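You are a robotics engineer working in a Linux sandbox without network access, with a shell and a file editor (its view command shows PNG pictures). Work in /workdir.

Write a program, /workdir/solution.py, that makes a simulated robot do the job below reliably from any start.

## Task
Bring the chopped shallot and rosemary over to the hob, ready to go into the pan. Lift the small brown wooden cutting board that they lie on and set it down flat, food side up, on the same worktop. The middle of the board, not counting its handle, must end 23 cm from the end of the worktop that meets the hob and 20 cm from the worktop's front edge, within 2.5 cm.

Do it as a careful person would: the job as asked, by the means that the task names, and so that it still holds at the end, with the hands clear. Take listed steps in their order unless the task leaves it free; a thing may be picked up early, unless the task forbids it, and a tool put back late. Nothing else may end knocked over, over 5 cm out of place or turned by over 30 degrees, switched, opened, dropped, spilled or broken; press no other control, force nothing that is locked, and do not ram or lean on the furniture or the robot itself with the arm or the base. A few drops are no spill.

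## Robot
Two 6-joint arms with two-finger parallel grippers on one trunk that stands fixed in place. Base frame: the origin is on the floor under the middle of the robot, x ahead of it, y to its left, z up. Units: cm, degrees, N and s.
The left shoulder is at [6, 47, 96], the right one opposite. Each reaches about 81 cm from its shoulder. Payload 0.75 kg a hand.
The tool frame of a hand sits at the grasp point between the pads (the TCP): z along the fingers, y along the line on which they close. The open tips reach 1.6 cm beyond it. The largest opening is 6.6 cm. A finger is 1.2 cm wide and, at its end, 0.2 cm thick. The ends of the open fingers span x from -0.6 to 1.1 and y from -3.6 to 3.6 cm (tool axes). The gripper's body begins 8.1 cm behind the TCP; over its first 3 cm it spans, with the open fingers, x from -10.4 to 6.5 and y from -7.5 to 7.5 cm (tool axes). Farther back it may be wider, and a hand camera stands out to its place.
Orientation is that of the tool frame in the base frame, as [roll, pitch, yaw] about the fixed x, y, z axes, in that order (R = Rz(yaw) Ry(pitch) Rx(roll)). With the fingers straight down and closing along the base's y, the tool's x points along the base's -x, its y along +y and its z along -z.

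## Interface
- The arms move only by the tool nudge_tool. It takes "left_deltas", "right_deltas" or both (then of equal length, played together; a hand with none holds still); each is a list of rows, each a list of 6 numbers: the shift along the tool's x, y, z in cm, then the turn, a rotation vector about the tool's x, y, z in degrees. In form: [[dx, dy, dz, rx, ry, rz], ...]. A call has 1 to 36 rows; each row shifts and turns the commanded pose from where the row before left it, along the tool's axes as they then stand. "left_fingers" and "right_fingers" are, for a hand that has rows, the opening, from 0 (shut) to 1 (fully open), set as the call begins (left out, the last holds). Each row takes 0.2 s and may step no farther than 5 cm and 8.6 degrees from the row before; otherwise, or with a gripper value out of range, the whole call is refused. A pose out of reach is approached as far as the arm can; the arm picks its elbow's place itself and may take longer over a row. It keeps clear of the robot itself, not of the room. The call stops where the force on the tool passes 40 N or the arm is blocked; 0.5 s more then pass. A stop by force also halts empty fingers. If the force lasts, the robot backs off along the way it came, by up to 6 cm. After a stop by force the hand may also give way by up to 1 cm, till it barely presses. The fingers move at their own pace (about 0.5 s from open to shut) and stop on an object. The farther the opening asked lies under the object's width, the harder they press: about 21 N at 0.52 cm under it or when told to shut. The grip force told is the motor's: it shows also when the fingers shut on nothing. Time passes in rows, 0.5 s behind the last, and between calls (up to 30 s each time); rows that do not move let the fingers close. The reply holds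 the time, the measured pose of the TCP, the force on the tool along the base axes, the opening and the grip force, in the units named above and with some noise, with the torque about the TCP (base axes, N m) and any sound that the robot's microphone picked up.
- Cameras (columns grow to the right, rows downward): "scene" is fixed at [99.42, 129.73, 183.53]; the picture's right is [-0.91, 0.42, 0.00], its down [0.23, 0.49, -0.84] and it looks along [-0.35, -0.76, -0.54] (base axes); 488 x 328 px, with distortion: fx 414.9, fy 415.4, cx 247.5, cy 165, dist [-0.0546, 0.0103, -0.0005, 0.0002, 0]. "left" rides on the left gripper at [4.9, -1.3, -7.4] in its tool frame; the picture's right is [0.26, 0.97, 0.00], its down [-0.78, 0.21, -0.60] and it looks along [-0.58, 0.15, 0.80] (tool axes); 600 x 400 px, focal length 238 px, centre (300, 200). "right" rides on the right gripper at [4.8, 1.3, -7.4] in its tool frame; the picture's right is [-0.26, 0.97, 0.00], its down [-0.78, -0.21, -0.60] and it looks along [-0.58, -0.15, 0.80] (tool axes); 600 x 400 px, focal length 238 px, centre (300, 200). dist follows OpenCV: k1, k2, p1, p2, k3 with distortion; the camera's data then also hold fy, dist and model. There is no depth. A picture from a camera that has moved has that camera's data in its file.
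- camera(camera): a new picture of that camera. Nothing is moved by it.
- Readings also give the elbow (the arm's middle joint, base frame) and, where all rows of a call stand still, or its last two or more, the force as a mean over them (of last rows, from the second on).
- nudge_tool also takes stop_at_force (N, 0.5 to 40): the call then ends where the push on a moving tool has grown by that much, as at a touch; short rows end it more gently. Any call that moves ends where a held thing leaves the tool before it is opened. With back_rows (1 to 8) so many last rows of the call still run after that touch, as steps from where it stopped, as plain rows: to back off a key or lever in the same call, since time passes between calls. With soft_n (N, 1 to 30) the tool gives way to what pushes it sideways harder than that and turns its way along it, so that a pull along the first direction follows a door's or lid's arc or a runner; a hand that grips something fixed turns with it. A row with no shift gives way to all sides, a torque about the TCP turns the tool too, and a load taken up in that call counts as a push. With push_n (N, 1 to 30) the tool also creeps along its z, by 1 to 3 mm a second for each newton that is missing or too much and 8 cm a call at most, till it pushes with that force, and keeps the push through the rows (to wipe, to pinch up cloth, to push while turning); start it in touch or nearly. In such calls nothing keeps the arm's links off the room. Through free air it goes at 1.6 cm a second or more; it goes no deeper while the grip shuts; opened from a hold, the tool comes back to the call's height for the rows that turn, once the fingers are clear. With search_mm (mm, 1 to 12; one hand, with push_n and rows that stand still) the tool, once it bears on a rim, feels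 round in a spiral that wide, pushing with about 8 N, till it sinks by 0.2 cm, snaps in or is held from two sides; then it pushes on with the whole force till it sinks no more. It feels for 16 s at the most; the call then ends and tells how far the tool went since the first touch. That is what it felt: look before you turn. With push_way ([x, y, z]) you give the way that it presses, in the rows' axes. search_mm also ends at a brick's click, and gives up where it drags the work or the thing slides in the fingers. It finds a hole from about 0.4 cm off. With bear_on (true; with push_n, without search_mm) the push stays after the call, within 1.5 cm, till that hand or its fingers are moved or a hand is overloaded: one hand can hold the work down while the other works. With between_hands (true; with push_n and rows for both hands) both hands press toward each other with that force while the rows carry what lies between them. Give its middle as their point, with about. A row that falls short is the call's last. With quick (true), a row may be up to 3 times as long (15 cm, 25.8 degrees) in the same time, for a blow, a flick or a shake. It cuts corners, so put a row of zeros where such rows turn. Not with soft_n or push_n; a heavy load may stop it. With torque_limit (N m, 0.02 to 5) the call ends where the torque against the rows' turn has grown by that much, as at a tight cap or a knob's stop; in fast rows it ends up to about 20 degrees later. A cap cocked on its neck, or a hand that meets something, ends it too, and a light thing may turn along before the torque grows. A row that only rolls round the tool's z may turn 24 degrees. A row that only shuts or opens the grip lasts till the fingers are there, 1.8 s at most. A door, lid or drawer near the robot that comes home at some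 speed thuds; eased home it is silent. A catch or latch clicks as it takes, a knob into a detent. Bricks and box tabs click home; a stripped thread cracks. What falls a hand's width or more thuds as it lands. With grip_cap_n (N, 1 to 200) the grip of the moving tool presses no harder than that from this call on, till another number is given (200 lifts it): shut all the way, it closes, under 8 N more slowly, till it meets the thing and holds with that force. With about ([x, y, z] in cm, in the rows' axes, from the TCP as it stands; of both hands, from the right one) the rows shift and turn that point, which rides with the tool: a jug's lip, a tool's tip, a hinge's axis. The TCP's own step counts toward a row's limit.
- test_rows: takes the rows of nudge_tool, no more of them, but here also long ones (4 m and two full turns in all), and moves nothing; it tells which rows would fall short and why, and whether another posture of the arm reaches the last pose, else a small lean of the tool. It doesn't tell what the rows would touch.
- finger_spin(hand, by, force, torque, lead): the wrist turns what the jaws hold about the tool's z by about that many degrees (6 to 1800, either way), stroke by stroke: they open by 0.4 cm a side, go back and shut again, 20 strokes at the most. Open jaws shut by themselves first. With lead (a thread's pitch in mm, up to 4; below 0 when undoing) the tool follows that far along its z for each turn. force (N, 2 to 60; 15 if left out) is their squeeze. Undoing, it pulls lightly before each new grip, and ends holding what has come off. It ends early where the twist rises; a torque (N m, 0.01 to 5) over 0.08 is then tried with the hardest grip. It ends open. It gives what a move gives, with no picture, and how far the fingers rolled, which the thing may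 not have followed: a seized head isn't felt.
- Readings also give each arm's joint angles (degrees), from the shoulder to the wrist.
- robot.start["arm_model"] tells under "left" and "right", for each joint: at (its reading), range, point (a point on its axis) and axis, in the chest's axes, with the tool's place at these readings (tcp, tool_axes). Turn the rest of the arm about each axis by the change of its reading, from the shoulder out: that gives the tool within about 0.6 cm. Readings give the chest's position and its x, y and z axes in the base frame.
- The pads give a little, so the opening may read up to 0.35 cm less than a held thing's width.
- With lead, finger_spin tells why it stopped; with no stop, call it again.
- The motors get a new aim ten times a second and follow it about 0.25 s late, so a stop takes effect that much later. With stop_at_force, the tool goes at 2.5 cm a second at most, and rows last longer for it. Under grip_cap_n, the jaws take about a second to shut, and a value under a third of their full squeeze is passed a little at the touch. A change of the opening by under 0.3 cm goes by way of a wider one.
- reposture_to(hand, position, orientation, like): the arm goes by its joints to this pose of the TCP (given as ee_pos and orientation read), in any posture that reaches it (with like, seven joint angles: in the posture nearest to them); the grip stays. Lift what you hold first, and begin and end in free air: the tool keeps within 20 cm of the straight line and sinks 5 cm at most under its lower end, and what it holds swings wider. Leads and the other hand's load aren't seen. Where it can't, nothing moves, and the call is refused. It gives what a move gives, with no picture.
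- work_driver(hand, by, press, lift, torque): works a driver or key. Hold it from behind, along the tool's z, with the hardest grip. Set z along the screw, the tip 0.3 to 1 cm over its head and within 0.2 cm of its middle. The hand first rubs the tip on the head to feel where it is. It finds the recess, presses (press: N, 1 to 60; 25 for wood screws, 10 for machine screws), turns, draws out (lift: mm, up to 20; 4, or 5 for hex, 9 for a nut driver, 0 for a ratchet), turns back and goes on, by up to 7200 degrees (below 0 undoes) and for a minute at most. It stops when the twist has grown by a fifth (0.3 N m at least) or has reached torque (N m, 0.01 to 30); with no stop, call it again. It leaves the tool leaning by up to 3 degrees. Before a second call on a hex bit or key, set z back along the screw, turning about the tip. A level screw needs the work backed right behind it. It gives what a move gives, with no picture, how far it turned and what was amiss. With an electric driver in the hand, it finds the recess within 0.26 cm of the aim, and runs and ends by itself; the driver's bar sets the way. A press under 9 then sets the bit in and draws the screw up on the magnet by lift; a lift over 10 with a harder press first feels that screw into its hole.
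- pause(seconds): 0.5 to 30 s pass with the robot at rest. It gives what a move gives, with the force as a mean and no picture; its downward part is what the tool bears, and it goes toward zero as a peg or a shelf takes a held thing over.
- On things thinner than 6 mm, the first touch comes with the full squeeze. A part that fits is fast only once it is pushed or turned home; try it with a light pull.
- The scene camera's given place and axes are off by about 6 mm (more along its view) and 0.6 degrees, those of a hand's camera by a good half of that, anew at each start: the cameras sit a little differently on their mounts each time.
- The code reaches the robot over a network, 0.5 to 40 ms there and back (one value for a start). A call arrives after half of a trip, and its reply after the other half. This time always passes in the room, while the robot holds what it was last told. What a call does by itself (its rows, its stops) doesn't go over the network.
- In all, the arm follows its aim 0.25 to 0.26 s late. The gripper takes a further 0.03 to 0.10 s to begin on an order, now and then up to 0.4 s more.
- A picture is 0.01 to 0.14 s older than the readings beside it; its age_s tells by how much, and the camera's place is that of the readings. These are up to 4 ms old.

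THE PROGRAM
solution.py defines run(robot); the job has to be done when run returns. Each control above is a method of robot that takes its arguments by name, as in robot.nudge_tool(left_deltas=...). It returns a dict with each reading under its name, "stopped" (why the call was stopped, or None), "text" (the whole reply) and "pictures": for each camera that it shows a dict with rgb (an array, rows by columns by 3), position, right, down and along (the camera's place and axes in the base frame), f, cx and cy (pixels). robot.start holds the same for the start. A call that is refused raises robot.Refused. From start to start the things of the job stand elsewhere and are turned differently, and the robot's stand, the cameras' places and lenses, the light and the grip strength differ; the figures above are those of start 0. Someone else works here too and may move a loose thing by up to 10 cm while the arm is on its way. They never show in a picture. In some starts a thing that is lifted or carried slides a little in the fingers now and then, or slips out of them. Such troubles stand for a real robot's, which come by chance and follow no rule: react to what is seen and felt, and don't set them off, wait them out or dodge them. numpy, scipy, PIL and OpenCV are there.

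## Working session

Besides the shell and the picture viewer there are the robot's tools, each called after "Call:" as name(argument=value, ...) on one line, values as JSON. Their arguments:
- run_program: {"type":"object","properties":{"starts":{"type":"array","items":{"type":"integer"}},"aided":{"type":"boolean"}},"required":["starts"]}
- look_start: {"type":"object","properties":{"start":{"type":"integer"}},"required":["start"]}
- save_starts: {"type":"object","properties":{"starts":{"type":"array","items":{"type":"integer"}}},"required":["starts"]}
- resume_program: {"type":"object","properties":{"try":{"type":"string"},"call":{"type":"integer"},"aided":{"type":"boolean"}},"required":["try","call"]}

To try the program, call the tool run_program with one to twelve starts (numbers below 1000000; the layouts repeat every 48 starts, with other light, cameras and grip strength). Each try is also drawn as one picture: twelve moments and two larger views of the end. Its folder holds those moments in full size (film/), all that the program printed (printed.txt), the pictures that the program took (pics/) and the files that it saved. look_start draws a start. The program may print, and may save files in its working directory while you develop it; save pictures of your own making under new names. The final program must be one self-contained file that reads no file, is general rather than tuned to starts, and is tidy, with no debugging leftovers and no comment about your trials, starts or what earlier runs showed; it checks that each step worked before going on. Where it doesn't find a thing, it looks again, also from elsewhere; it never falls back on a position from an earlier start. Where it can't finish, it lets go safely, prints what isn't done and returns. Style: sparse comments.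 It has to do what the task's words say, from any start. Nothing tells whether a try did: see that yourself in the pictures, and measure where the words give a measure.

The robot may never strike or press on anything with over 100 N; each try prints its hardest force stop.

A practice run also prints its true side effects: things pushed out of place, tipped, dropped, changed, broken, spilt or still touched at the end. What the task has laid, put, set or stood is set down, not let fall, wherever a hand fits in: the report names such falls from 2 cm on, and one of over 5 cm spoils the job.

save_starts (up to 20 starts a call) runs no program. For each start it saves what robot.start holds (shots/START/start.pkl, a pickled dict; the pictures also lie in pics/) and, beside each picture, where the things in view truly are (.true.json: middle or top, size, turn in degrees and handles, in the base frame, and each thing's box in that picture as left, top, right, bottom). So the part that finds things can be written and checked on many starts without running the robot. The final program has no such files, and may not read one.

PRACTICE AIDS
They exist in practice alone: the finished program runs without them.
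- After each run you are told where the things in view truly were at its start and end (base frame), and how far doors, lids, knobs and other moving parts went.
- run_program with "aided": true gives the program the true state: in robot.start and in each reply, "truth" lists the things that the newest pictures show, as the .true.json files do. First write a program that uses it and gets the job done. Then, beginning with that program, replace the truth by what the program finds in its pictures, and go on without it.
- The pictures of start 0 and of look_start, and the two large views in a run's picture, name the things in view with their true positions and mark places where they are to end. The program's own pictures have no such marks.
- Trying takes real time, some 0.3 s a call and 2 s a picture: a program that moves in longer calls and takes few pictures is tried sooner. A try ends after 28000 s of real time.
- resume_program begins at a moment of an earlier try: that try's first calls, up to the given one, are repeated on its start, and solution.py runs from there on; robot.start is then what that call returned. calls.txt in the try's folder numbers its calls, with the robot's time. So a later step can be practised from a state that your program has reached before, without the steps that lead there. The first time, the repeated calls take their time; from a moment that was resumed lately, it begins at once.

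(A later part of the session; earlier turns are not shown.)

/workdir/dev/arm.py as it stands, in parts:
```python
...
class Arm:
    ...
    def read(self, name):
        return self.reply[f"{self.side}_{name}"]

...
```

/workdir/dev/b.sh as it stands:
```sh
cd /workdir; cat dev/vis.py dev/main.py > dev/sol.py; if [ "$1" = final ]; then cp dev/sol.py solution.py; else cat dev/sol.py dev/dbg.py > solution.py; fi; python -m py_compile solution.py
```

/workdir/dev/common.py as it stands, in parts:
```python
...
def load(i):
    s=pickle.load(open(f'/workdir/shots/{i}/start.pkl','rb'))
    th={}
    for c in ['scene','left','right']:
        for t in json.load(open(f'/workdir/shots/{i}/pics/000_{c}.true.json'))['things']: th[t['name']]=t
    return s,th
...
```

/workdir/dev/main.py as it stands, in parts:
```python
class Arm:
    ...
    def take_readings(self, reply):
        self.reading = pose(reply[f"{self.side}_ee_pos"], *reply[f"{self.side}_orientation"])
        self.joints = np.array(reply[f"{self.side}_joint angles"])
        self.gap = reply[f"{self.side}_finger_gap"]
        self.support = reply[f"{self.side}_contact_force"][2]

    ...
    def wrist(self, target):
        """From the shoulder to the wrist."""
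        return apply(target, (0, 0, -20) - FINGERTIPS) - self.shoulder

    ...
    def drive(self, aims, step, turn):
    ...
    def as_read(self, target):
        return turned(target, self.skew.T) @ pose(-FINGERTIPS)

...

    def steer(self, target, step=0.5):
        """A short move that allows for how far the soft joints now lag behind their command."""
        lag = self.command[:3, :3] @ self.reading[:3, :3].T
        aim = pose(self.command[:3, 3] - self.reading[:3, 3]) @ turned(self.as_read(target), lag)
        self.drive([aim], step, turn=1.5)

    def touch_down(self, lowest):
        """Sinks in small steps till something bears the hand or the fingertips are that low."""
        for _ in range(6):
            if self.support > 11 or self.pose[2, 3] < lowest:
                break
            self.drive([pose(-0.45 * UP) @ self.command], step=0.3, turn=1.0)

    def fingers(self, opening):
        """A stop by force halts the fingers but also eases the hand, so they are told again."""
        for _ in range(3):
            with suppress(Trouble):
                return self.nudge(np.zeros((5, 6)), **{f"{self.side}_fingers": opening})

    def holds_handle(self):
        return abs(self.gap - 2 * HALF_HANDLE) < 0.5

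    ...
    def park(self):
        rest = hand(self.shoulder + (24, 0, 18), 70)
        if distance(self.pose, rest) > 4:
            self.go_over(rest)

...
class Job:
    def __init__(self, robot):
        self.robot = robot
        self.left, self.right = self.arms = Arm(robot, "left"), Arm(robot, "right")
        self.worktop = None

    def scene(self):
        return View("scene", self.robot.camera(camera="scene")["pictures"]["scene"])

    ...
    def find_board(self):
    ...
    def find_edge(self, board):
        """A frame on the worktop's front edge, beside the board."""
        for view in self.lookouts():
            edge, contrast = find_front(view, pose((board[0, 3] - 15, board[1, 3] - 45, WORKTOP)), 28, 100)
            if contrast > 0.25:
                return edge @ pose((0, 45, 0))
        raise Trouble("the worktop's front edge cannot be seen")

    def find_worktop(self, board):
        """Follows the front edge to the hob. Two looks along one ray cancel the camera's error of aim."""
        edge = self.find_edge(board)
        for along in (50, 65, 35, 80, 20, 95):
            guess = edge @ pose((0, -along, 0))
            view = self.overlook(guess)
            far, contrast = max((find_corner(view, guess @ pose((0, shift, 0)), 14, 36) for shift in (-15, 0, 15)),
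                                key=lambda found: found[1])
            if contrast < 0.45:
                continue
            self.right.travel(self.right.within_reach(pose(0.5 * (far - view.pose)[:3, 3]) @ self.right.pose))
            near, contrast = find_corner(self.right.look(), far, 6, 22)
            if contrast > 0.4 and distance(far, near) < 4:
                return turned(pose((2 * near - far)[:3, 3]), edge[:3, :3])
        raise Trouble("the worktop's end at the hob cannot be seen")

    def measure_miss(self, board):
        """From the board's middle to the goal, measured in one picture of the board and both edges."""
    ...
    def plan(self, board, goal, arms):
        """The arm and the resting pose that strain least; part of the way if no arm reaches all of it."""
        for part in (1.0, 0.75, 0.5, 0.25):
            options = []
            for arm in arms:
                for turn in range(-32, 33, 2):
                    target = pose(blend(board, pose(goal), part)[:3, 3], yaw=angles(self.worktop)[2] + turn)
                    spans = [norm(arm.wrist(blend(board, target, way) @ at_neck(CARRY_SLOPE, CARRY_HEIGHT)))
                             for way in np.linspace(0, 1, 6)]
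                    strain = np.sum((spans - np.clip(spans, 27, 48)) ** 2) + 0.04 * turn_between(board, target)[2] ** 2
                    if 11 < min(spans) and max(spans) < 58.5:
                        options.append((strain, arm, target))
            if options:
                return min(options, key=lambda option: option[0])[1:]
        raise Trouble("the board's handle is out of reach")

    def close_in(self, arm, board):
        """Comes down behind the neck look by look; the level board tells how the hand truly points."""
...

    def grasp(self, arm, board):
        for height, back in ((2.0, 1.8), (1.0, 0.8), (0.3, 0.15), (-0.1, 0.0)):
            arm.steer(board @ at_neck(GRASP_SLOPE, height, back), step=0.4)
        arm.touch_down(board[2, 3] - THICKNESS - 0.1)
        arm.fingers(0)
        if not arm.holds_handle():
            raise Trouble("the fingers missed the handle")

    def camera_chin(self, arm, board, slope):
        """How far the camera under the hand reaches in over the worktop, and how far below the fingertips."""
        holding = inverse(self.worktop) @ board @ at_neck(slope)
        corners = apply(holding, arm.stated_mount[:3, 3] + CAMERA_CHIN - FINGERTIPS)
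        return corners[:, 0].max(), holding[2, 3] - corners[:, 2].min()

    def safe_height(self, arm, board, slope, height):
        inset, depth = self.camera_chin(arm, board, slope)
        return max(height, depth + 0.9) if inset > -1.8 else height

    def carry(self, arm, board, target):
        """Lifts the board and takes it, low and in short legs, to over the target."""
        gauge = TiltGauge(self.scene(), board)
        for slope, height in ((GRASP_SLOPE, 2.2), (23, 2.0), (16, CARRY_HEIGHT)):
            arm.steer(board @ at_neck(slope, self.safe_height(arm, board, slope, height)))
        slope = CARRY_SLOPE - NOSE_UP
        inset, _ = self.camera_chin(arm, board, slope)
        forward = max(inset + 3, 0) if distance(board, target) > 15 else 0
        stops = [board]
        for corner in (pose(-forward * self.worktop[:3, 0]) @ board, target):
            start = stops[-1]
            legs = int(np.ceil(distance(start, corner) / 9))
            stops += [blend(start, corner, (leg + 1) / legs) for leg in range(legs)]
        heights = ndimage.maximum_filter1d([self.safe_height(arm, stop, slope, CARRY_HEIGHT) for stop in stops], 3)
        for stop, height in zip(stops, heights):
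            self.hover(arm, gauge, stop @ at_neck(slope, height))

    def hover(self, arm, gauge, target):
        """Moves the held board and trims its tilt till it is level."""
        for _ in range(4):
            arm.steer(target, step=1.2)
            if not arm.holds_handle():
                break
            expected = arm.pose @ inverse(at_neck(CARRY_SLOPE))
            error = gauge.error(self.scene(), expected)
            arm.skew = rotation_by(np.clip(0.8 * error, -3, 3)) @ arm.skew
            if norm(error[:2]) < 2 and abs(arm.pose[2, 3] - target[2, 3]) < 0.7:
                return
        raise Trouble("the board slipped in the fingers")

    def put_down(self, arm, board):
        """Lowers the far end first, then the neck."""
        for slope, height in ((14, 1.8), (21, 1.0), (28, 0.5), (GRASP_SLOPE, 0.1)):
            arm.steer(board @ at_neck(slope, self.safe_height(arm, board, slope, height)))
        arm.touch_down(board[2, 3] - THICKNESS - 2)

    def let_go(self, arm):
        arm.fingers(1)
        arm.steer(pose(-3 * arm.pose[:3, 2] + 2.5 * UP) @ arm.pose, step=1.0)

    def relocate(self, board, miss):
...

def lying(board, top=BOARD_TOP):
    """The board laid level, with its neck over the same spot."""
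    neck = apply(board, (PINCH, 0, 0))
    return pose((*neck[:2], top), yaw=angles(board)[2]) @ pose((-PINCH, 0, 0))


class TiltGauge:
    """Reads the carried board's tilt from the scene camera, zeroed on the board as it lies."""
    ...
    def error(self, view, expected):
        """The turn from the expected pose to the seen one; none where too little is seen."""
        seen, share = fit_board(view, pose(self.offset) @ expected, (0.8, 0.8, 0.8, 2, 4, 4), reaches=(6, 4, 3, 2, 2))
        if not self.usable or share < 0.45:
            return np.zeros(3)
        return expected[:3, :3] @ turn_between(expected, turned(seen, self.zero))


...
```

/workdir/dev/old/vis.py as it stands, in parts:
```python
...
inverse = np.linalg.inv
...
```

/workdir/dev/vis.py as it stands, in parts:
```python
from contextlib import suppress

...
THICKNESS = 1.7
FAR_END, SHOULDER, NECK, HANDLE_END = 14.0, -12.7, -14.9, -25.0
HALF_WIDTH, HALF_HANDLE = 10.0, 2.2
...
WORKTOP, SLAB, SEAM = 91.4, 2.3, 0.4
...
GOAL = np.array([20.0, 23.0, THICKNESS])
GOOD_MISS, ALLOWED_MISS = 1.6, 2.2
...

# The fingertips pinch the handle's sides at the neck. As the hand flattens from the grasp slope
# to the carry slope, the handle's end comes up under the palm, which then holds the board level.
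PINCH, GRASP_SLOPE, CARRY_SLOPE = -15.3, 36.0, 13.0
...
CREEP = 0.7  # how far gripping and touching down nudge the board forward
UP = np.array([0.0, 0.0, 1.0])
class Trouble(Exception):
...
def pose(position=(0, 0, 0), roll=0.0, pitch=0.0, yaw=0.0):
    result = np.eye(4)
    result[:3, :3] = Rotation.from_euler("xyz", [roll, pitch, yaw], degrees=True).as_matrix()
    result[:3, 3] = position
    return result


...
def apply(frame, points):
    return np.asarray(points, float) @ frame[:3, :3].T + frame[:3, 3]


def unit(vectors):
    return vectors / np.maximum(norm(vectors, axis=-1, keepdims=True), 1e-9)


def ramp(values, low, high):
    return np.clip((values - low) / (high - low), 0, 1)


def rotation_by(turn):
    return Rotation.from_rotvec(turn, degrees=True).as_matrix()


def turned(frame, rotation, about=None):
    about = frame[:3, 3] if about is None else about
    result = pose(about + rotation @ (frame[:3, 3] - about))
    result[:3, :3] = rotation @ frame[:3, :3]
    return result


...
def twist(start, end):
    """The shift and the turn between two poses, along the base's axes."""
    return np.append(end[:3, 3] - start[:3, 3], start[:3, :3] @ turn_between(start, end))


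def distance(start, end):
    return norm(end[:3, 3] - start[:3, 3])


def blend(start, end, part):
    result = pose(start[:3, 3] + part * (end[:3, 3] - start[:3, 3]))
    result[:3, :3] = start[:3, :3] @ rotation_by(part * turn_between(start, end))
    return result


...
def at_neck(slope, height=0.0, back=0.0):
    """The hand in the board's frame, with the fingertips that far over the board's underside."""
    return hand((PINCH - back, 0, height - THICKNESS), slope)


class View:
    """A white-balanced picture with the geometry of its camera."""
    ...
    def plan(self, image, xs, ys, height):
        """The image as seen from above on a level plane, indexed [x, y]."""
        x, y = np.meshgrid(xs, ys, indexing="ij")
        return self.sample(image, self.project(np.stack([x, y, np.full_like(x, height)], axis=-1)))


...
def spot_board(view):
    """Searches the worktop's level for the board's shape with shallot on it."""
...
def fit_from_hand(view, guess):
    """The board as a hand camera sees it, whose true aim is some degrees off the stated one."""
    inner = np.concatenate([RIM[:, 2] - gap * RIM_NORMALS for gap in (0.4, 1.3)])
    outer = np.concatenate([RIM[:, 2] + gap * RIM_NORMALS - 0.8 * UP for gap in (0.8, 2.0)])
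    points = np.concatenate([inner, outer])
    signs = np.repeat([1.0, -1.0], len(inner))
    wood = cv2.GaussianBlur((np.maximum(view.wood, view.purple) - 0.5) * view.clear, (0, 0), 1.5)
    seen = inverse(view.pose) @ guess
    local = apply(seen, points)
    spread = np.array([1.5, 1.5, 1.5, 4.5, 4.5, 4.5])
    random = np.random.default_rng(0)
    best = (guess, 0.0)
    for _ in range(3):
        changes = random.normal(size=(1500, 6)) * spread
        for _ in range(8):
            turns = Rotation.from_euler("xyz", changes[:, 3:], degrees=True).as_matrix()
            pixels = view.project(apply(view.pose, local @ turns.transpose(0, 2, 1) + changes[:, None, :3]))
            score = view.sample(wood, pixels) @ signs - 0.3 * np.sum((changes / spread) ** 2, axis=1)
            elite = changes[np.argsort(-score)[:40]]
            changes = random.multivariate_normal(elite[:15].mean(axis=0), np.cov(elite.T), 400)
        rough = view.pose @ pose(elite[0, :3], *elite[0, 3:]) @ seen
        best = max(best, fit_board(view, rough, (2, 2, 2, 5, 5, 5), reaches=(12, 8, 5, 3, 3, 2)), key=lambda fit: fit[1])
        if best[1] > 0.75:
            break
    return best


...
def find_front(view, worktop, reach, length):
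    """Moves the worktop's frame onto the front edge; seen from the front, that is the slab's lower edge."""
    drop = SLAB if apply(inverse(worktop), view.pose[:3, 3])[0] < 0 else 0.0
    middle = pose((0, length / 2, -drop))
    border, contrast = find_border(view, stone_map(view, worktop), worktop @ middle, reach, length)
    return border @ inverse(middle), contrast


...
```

```bash
cd /workdir/dev; cat > t13.py <<'E'
import glob,re,sys,numpy as np
np.set_printoptions(precision=2,suppress=True,linewidth=200)
for d in sorted(glob.glob('../runs/019*')):
  for side in 'lr':
    R=[]
    for l in open(d+'/log.txt'):
        if '> lag '+side in l:
            a=[np.fromstring(x,sep=' ') for x in re.findall(r'\[(.*?)\]',l)];R.append((l.split()[3],*a))
    for kind,names in (('free',('go_over','close_in','find_worktop')),('held',('hover',))):
        S=[r for r in R if r[0] in names]
        if len(S)<6: continue
        lag=np.array([r[1] for r in S]);dq=np.array([r[2] for r in S])
        f=lambda m,j:'%5.2f'%np.median(lag[m[:,j],j]) if m[:,j].any() else '  -  '
        print(d[-7:],side,kind,' | '.join(f(dq<-.8,j)+' '+f(dq>.8,j) for j in range(6)))
E
python t13.py; grep "lag r hover\|r carry/hover" ../runs/019_start9/log.txt | tr -s ' ' | sed 's/ g 4.*T/ T/; s/ J .*//; s/ q .*//' | cut -c1-140 | sed -n 7,18p
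```

```text
start22 l free  0.96  0.24 | -0.97  0.54 | -0.53  0.53 | -0.50 -0.45 | -0.32  0.23 |  0.44  0.06
start22 l held -0.14   -   | -3.05  0.02 | -0.94  0.46 | -1.23 -0.41 |  0.53  1.33 |  0.11  0.27
start26 l held -0.08   -   | -2.44 -0.30 | -0.78  0.27 | -1.26 -0.54 |  0.29  1.04 |  0.12  0.16
start39 l held -0.23   -   | -2.14  0.28 | -0.98  0.21 | -1.61 -0.92 | -0.15  0.69 | -0.29  0.07
_start5 l free  1.31 -0.05 | -0.27  0.72 | -1.33  0.28 | -0.48 -0.59 | -0.50  0.70 |  0.18  0.15
_start5 l held   -     -   |   -    0.24 |   -    0.10 | -1.25   -   |   -    0.98 |   -    0.59
_start8 l held -0.14   -   |   -    0.09 | -0.81  0.25 | -1.41 -1.23 |  0.25  0.62 | -0.14  0.22
_start9 r free  0.69  0.43 | -0.27  0.99 | -0.93  0.47 | -0.39 -0.32 | -0.11  0.60 | -0.04  0.51
_start9 r held  0.15   -   | -1.52 -0.20 | -0.59  0.17 | -1.48 -0.59 |   -    1.28 |  0.01  0.25
 > lag r hover [ 0.35 0.23 0.32 -1.48 1.13 0.31] dq [ 0.6 1.8 0.2 -3.7 3. 2.9]
72 r carry/hover/steer [ 28.7 -17.6 93.1][-3.1 12.7 -8.2] F [ 0 14 -16] T[38.0, -17.4, 94.0] y-5.0 f0.8 t2.6
 > lag r hover [-0.04 -1.52 -0.13 -0.7 1.28 0.12] dq [-0.2 -2.3 7.1 4.6 3.4 4.1]
74 r carry/hover/steer [ 28.9 -18. 94. ][-1.5 13.3 -9. ] F [ -1 2 -17] T[38.2, -18.0, 94.8] y-7.0 f2.1 t3.0
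 > lag r hover [ 0.05 -1.57 -0.67 -0.65 0.99 -0.04] dq [-0.6 -2. 0.1 0.7 0. -0.3]
76 r carry/hover/steer [ 29.2 -22.8 94.4][ -0.6 14. -15.9] F [ 3 14 -12] T[38.4, -24.0, 94.4] y-14.0 f1.5 t2.8
 > lag r hover [ 0.14 -1.5 0.26 -0.59 1.2 0.18] dq [-2. -4.2 5. 4.1 2.2 2.4]
78 r carry/hover/steer [ 29.6 -29.1 94.3][ -1.4 14.2 -23.3] F [ 2 11 -15] T[38.5, -31.5, 94.0] y-21.0 f0.8 t2.7
 > lag r hover [ 0.15 -0.86 0.09 -0.54 1.48 0.45] dq [-3.7 -4.7 7.5 2.9 1. 2.6]
80 r carry/hover/steer [ 29.6 -29.4 94.7][ -0.7 13.1 -24.1] F [ 2 0 -1] T[38.5, -31.9, 94.5] y-22.0 f1.6 t2.9
 > lag r hover [ 0.53 1.19 -0.09 -1.11 1.58 0.65] dq [ 0. 0.2 0. -0.1 1.4 1.1]
109 r carry/hover/steer [ 29.9 -29.2 95.4][ -2.7 12.5 -23.1] F [ 2 3 -6] T[38.9, -31.5, 96.2] y-20.0 f3.1 t4.9
```

```bash
cd /workdir/dev && python - <<'E'
m=open('main.py').read()
def rep(a,b,cnt=1):
    global m
    assert a in m,a
    m=m.replace(a,b)
def between(a,b,new):
    global m
    i,j=m.index(a),m.index(b)
    m=m[:i]+new+m[j:]
between('    def steer(','    def touch_down(','''    def steer(self, target, step=0.5):
        """A short move that allows for how far the soft joints lag behind their command."""
        aim, lag = self.as_read(target), twist(self.reading, self.command)
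        if self.holds_handle():
            lag = self.loaded_lag(lag, twist(self.reading, aim))
        self.drive([pose(lag[:3]) @ turned(end, rotation_by(lag[3:])) for end in (self.reading, aim)], step, turn=1.5)

    def loaded_lag(self, lag, move):
        """Under load, shoulder and elbow trail farther when a move raises them than when it lowers them."""
        jacobian = self.jacobian()
        lags, turns = np.array([lag, move]) @ np.linalg.pinv(jacobian).T
        lever = norm((self.reading[:3, 3] - self.shoulder)[:2])
        for joint, rising, sinking in ((1, -0.04 * lever, 0.0), (3, -0.85, 0.25)):
            usual = sinking if turns[joint] > 0 else rising
            likely = np.clip(lags[joint], usual - 0.35, usual + 0.35)
            lags[joint] += ramp(abs(turns[joint]), 0, 0.5) * (likely - lags[joint])
        return jacobian @ lags

''')
rep('for _ in range(6):\n            if self.support','for _ in range(8):\n            if self.support')
rep('''        self.gap = reply[f"{self.side}_finger_gap"]
''','''        self.gap, self.squeeze = reply[f"{self.side}_finger_gap"], reply[f"{self.side}_finger_force"]
''')
rep('return abs(self.gap - 2 * HALF_HANDLE) < 0.5','return abs(self.gap - 2 * HALF_HANDLE) < 0.5 and self.squeeze > 5')
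rep('        self.worktop = None\n','        self.edge = self.worktop = None\n        self.hold, self.has_lifted, self.is_set_down = PINCH, False, False\n')
rep('''        edge = self.find_edge(board)
        for along''','''        for along''')
rep('def find_worktop(self, board):','def find_worktop(self):')
rep('guess = edge @ pose','guess = self.edge @ pose')
rep('(2 * near - far)[:3, 3]), edge[:3, :3])','(2 * near - far)[:3, 3]), self.edge[:3, :3])')
rep('''                    spans = [norm(arm.wrist(blend(board, target, way) @ at_neck(CARRY_SLOPE, CARRY_HEIGHT)))
                             for way in np.linspace(0, 1, 6)]''','''                    spans = [norm(arm.wrist(blend(board, target, way) @ at_neck(PINCH.slope, CARRY_HEIGHT)))
                             for way in (0, 0, 0, 0.3, 0.7, 1, 1)]''')
between('    def grasp(','    def camera_chin(','''    def grasp(self, arm, board, hold):
        for height, back in ((2.0, 1.8), (1.0, 0.8), (hold.height + 0.45, 0.2), (hold.height, 0.0)):
            arm.steer(board @ at_neck(GRASP_SLOPE, height, back), step=0.4)
        arm.touch_down(board[2, 3] - THICKNESS + hold.height)
        arm.fingers(0)
        if not arm.holds_handle():
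            raise Trouble("the fingers missed the handle")

''')
between('    def carry(','def lying(','''    def carry(self, arm, board, target):
        """Lifts the board and takes it, low and in short legs, to over the target."""
        gauge, slope = TiltGauge(self.scene(), board), self.hold.slope
        stops = [pose(np.clip(overhang(board, self.worktop) - 6, 0, 3) * self.worktop[:3, 0]) @ board]
        inset, _ = self.camera_chin(arm, board, slope)
        forward = max(inset + 3, 0) if distance(board, target) > 15 else 0
        for corner in (pose(-forward * self.worktop[:3, 0]) @ stops[0], target):
            start = stops[-1]
            legs = int(np.ceil(distance(start, corner) / 9))
            stops += [blend(start, corner, (leg + 1) / legs) for leg in range(legs)]
        heights = ndimage.maximum_filter1d([self.safe_height(arm, stop, slope, CARRY_HEIGHT) for stop in stops], 3)
        arm.steer(blend(arm.pose, stops[0] @ at_neck(slope, heights[0] + 0.7), 0.6))
        for stop, height in zip(stops, heights):
            self.hover(arm, gauge, stop @ at_neck(slope, height))
            self.has_lifted = True

    def hover(self, arm, gauge, target):
        """Moves the held board and trims its tilt till it is level."""
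        droop = 0.0
        for _ in range(5):
            arm.steer(target, step=1.2 if norm(arm.wrist(arm.pose)) < 51 else 0.5)
            if not arm.holds_handle():
                raise Trouble("the board slipped out of the fingers")
            expected = arm.pose @ inverse(at_neck(*self.hold))
            error = gauge.error(self.scene(), expected)
            droop += error @ expected[:3, 1]
            if droop > 3.5:
                break
            arm.skew = rotation_by(np.clip(0.8 * error, -4, 4)) @ arm.skew
            if norm(error[:2]) < 2 and -0.8 < arm.pose[2, 3] - target[2, 3] < 1.0:
                return
        if arm.squeeze < FIRM_SQUEEZE and not self.has_lifted:
            self.hold = HOOK
        raise Trouble("the board sags in the fingers")

    def put_down(self, arm, board, hold):
        """Lowers the far end first, then the neck."""
        for part in (0.2, 0.6, 1.0):
            slope = hold.slope + part * (GRASP_SLOPE - hold.slope)
            if np.sin(np.radians(slope)) > -arm.pose[2, 2]:
                arm.steer(board @ at_neck(slope, self.safe_height(arm, board, slope, 1.7 - 1.6 * part)))
        lowest = -2.5 if overhang(board, self.worktop) < -1.5 else hold.height
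        arm.steer(board @ at_neck(GRASP_SLOPE, -0.1))
        arm.touch_down(board[2, 3] - THICKNESS + lowest)

    def let_go(self, arm):
        arm.fingers(1)
        backward = -unit(arm.pose[:3, 2] * [1, 1, 0])
        for back, rise in ((1.5, 1.0), (1.5, 3.5)):
            arm.steer(pose(back * backward + rise * UP) @ arm.pose, step=0.8)

    def draw_out(self, arm, board, length):
        """Draws the neck just past the front edge, so that the fingertips can get under the board."""
        legs = int(np.ceil(length / 5))
        for part in np.linspace(0, 1, legs + 1):
            stop = pose(-part * length * self.worktop[:3, 0]) @ board
            arm.steer(stop @ at_neck(GRASP_SLOPE, 1.0))
        arm.steer(stop @ at_neck(GRASP_SLOPE, 0))

    def relocate(self, board, miss):
        """One grasp: takes the board toward the goal or, with a measured miss, just that much farther."""
        goal, room = apply(self.worktop, GOAL), overhang(board, self.edge)
        arm, _ = self.plan(board, goal, self.arms)
        (self.right if arm is self.left else self.left).park()
        board = self.close_in(arm, board)
        room = max(room, overhang(board, self.worktop) - 3)
        goal = np.append((goal if miss is None else board[:3, 3] + miss)[:2], board[2, 3])
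        target = self.plan(board, goal, [arm])[1] @ pose((-CREEP, 0, 0))
        hold = self.hold if room > HOOK_ROOM else PINCH
        self.is_set_down = False
        try:
            self.grasp(arm, board, hold)
            if arm.squeeze < LEAST_SQUEEZE:
                self.hold = HOOK
            if hold is self.hold:
                self.carry(arm, board, target)
                self.put_down(arm, target, hold)
                self.is_set_down = True
            elif room < HOOK_ROOM:
                self.draw_out(arm, board, HOOK_ROOM + 1.5 - room)
        except (Trouble, self.robot.Refused):
            if arm.holds_handle():
                self.put_down(arm, lying(arm.pose @ inverse(at_neck(*hold)), board[2, 3]), hold)
            raise
        finally:
            self.let_go(arm)
            arm.park()

    def do(self):
        self.edge = self.find_edge(self.find_board())
        self.worktop = self.find_worktop()
        problem = "it could not be lifted"
        for tries_left in range(12, -1, -1):
            board, miss = self.find_board(), None
            try:
                if norm(board[:3, 3] - apply(self.worktop, GOAL)) < 8:
                    miss = self.measure_miss(board)
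                    if self.is_set_down and norm(miss) < (GOOD_MISS if tries_left > 7 else ALLOWED_MISS):
                        return norm(miss)
                    problem = f"the board lies {norm(miss):.1f} cm off its place"
                if tries_left:
                    self.relocate(board, miss)
            except Trouble as trouble:
                problem = str(trouble)
                print(f"Looking again: {problem}.")
        raise Trouble(problem)


def overhang(board, worktop):
    """How far the neck lies out past the front edge."""
    return -apply(inverse(worktop) @ board, (NECK, 0, 0))[0]


''')
m=m.replace('(PINCH, 0, 0)','(GRIP_AT, 0, 0)').replace('(-PINCH, 0, 0)','(-GRIP_AT, 0, 0)')
rep('(0.8, 0.8, 0.8, 2, 4, 4), reaches=(6, 4, 3, 2, 2))','(0.8, 0.8, 0.8, 2, 5, 4), reaches=(7, 5, 3, 2, 2))')
open('main.py','w').write(m)
m=open('vis.py').read()
between('# The fingertips pinch','CREEP','''# The fingertips grip the handle's sides at the neck. As the hand flattens to a hold's slope, the
# handle's end comes up under the palm, which then keeps the board level. A weak grip cannot bear
# that by friction, so its fingertips go lower (height over the underside) and hook under the blade.
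Hold = namedtuple("Hold", "slope height")
PINCH, HOOK = Hold(13.5, -0.1), Hold(22.0, -1.3)
GRIP_AT, GRASP_SLOPE, CARRY_HEIGHT, HOOK_ROOM = -15.3, 36.0, 2.9, 1.0
LEAST_SQUEEZE, FIRM_SQUEEZE = 20.0, 25.0
''')
rep('(PINCH - back','(GRIP_AT - back')
rep('from contextlib','from collections import namedtuple\nfrom contextlib')
open('vis.py','w').write(m)
E
sh b.sh
cat > t14.py <<'E'
from common import *
from sol import *
E=[]
for i in range(60):
    s,t=load(i)[:2];v=View('scene',s['pictures']['scene']);b=lying(spot_board(v)[0])
    e,c=find_front(v,pose((b[0,3]-15,b[1,3]-45,WORKTOP)),28,100)
    E.append(overhang(b,e)-(t['stove-side worktop']['top'][0]-21-(t['small cutting board']['centre'][0]-9.4)))
print(np.round(E,1),np.mean(E),np.std(E))
E
python t14.py
```

```text
[ 0.5 -0.7  0.3 -0.3  1.1  0.  -0.  -0.3  1.1  0.3 -0.   0.   0.4  0.3
 -0.4 -0.7  0.2  0.8  0.1 -0.2  0.6 -0.6 -0.1 -0.3  0.   0.5  0.8  0.9
  0.4  0.2 -0.5  0.2 -0.1  0.2  0.7  0.6 -0.2 -0.1  0.1 -0.   0.6 -0.1
 -0.1 -0.3  0.5  1.2  0.3 -0.   1.  -0.5  0.1  1.1 -0.1  0.4  0.2 -0.3
  1.   0.2 -0.2  0.4] 0.1899208226337121 0.4709567929825396
```

Call:
run_program(starts=[5,149,485,15], aided=true)

```text
start 5: the program ran to its end; ended at 522 s after 439 calls; force stops 0; side effects: none; picture: runs/025_start5/film.png
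truly, at the start (base frame, cm): small cutting board middle [43.2, 17.9, 92.2], turned 0.0 degrees; stove-side worktop top [66.0, -18.0, 91.4], turned -90.0 degrees
truly, at the end (base frame, cm): small cutting board middle [52.8, 9.2, 92.2], turned -3.0 degrees; stove-side worktop top [66.0, -18.0, 91.4], turned -90.0 degrees; roast potato piece middle [49.4, -53.1, 93.5], turned -90.0 degrees; roast potato piece middle [50.5, -50.5, 93.4], turned -84.0 degrees; roast potato piece middle [52.2, -50.9, 93.6], turned -33.0 degrees; roast potato piece middle [51.7, -52.6, 93.4], turned -89.0 degrees; roast potato piece middle [51.0, -55.2, 93.2], turned -90.0 degrees; roast potato piece middle [50.0, -58.8, 93.5], turned -90.0 degrees; roast potato piece middle [53.1, -55.6, 93.5], turned -64.0 degrees; roast potato piece middle [53.5, -54.0, 93.6], turned -90.0 degrees; roast potato piece middle [54.7, -49.3, 93.6], turned -90.0 degrees; roast potato piece middle [50.7, -60.9, 93.2], turned -90.0 degrees; roast potato piece middle [52.8, -57.3, 93.1], turned -90.0 degrees; roast potato piece middle [52.4, -59.5, 93.5], turned -90.0 degrees; roast potato piece middle [52.2, -61.1, 94.0], turned -48.0 degrees; roast potato piece middle [56.2, -50.4, 94.2], turned -81.0 degrees
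truly, parts that move: cutlery drawer slides from 0 (shut) to 420 (open) mm: 0 at the start, 0 to 0 on the way, 0 at the end
Looking again: the board sags in the fingers.
Looking again: the board sags in the fingers.
Looking again: the board sags in the fingers.
Looking again: the board sags in the fingers.
Looking again: the board sags in the fingers.
Looking again: the board sags in the fingers.
Looking again: the board sags in the fingers.
Looking again: the board sags in the fingers.
Looking again: the board sags in the fingers.
Not done: the board is not known to lie at its place by the hob, as the board sags in the fingers.

start 149: the program ran to its end; ended at 528 s after 440 calls; force stops 0; side effects: none; picture: runs/025_start149/film.png
truly, at the start (base frame, cm): small cutting board middle [43.2, 17.9, 92.2], turned 0.0 degrees; stove-side worktop top [66.0, -18.0, 91.4], turned -90.0 degrees
truly, at the end (base frame, cm): small cutting board middle [55.6, 3.0, 92.2], turned -14.0 degrees; stove-side worktop top [66.0, -18.0, 91.4], turned -90.0 degrees; roast potato piece middle [49.4, -53.1, 93.5], turned -90.0 degrees; roast potato piece middle [50.5, -50.5, 93.4], turned -84.0 degrees; roast potato piece middle [52.2, -50.9, 93.6], turned -33.0 degrees; roast potato piece middle [51.7, -52.6, 93.4], turned -89.0 degrees; roast potato piece middle [51.0, -55.2, 93.2], turned -90.0 degrees; roast potato piece middle [50.0, -58.8, 93.5], turned -90.0 degrees; roast potato piece middle [53.1, -55.6, 93.5], turned -64.0 degrees; roast potato piece middle [53.6, -51.4, 93.2], turned -89.0 degrees; roast potato piece middle [53.5, -54.0, 93.6], turned -90.0 degrees; roast potato piece middle [54.7, -49.3, 93.6], turned -90.0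 degrees; roast potato piece middle [50.6, -60.9, 93.2], turned -90.0 degrees; roast potato piece middle [52.8, -57.3, 93.1], turned -90.0 degrees; roast potato piece middle [52.4, -59.5, 93.5], turned -90.0 degrees; roast potato piece middle [52.2, -61.2, 94.0], turned -48.0 degrees
truly, parts that move: cutlery drawer slides from 0 (shut) to 420 (open) mm: 0 at the start, 0 to 0 on the way, 0 at the end
Looking again: the board sags in the fingers.
Looking again: the board sags in the fingers.
Looking again: the board sags in the fingers.
Looking again: the board sags in the fingers.
Looking again: the board sags in the fingers.
Looking again: the board sags in the fingers.
Looking again: the board sags in the fingers.
Looking again: the board sags in the fingers.
Looking again: the board sags in the fingers.
Not done: the board is not known to lie at its place by the hob, as the board sags in the fingers.

start 485: the program ran to its end; ended at 103 s after 83 calls; force stops 0; side effects: none; picture: runs/025_start485/film.png
truly, at the start (base frame, cm): small cutting board middle [43.2, 17.9, 92.2], turned 0.0 degrees; stove-side worktop top [66.0, -18.0, 91.4], turned -90.0 degrees; roast potato piece middle [52.2, -50.9, 93.6], turned -33.0 degrees; roast potato piece middle [54.7, -49.3, 93.6], turned -90.0 degrees; roast potato piece middle [49.4, -53.1, 93.5], turned -90.0 degrees; roast potato piece middle [53.6, -51.4, 93.2], turned -89.0 degrees; roast potato piece middle [56.2, -50.4, 94.2], turned -81.0 degrees; roast potato piece middle [57.4, -49.7, 93.3], turned -91.0 degrees
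truly, at the end (base frame, cm): small cutting board middle [61.0, -13.8, 92.2], turned -32.0 degrees; stove-side worktop top [66.0, -18.0, 91.4], turned -90.0 degrees; roast potato piece middle [50.5, -50.5, 93.4], turned -84.0 degrees; roast potato piece middle [52.2, -50.9, 93.6], turned -33.0 degrees; roast potato piece middle [49.4, -53.1, 93.5], turned -90.0 degrees; roast potato piece middle [54.7, -49.3, 93.6], turned -90.0 degrees; roast potato piece middle [51.7, -52.6, 93.4], turned -89.0 degrees; roast potato piece middle [53.6, -51.4, 93.2], turned -89.0 degrees; roast potato piece middle [56.2, -50.4, 94.2], turned -81.0 degrees; roast potato piece middle [57.4, -49.7, 93.3], turned -91.0 degrees; roast potato piece middle [51.0, -55.2, 93.2], turned -90.0 degrees; roast potato piece middle [55.8, -51.4, 93.2], turned -90.0 degrees; roast potato piece middle [53.5, -54.0, 93.6], turned -90.0 degrees; roast potato piece middle [53.1, -55.6, 93.5], turned -64.0 degrees; roast potato piece middle [57.4, -52.8, 93.4], turned -90.0 degrees; roast potato piece middle [56.4, -55.0, 95.2], turned -87.0 degrees
truly, parts that move: cutlery drawer slides from 0 (shut) to 420 (open) mm: 0 at the start, 0 to 0 on the way, 0 at the end
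Looking again: the board sags in the fingers.
The board lies by the hob, 0.9 cm from the asked place.

start 15: the program ran to its end; ended at 438 s after 318 calls; force stops 8, the hardest at 40 N; side effects: none; picture: runs/025_start15/film.png
truly, at the start (base frame, cm): small cutting board middle [49.3, 6.5, 92.2], turned 0.0 degrees; stove-side worktop top [51.0, -33.0, 91.4], turned -90.0 degrees; trivet middle [66.0, 72.0, 92.3], turned -90.0 degrees; nylon spatula middle [64.2, 38.2, 91.9], turned -76.0 degrees; cutlery drawer middle [52.3, -29.2, 77.5], slid to 0.0 (shut 0.0, open 42.0)
truly, at the end (base frame, cm): small cutting board middle [44.6, -30.5, 92.2], turned -20.0 degrees; stove-side worktop top [51.0, -33.0, 91.4], turned -90.0 degrees; roast potato piece middle [35.5, -65.5, 93.4], turned -84.0 degrees; roast potato piece middle [39.7, -64.3, 93.6], turned -90.0 degrees; nylon spatula middle [64.2, 38.2, 91.9], turned -76.0 degrees; roast potato piece middle [37.2, -65.9, 93.6], turned -33.0 degrees; roast potato piece middle [41.2, -65.4, 94.2], turned -81.0 degrees; roast potato piece middle [42.4, -64.7, 93.3], turned -91.0 degrees; roast potato piece middle [38.6, -66.4, 93.2], turned -89.0 degrees; roast potato piece middle [34.4, -68.1, 93.5], turned -90.0 degrees; roast potato piece middle [36.7, -67.6, 93.4], turned -89.0 degrees
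truly, parts that move: cutlery drawer slides from 0 (shut) to 420 (open) mm: 0 at the start, 0 to 0 on the way, 0 at the end
Looking again: the board sags in the fingers.
Looking again: the right arm was stopped (stopped in row 8 (right hand): the force on the tool passed its limit at 40 N (the readings are from after the stop); the commanded pose is now the measured one).
Looking again: the right arm was stopped (stopped in row 10 (right hand): the force on the tool passed its limit at 40 N (the readings are from after the stop); the commanded pose is now the measured one).
Looking again: the right arm was stopped (stopped in row 9 (right hand): the force on the tool passed its limit at 40 N (the readings are from after the stop); the commanded pose is now the measured one).
Looking again: the right arm was stopped (stopped in row 5 (right hand): the force on the tool passed its limit at 40 N (the readings are from after the stop); the commanded pose is now the measured one).
Looking again: the board slipped out of the fingers.
Looking again: the right arm was stopped (stopped in row 6 (right hand): the force on the tool passed its limit at 40 N (the readings are from after the stop); the commanded pose is now the measured one).
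The board lies by the hob, 0.5 cm from the asked place.
```

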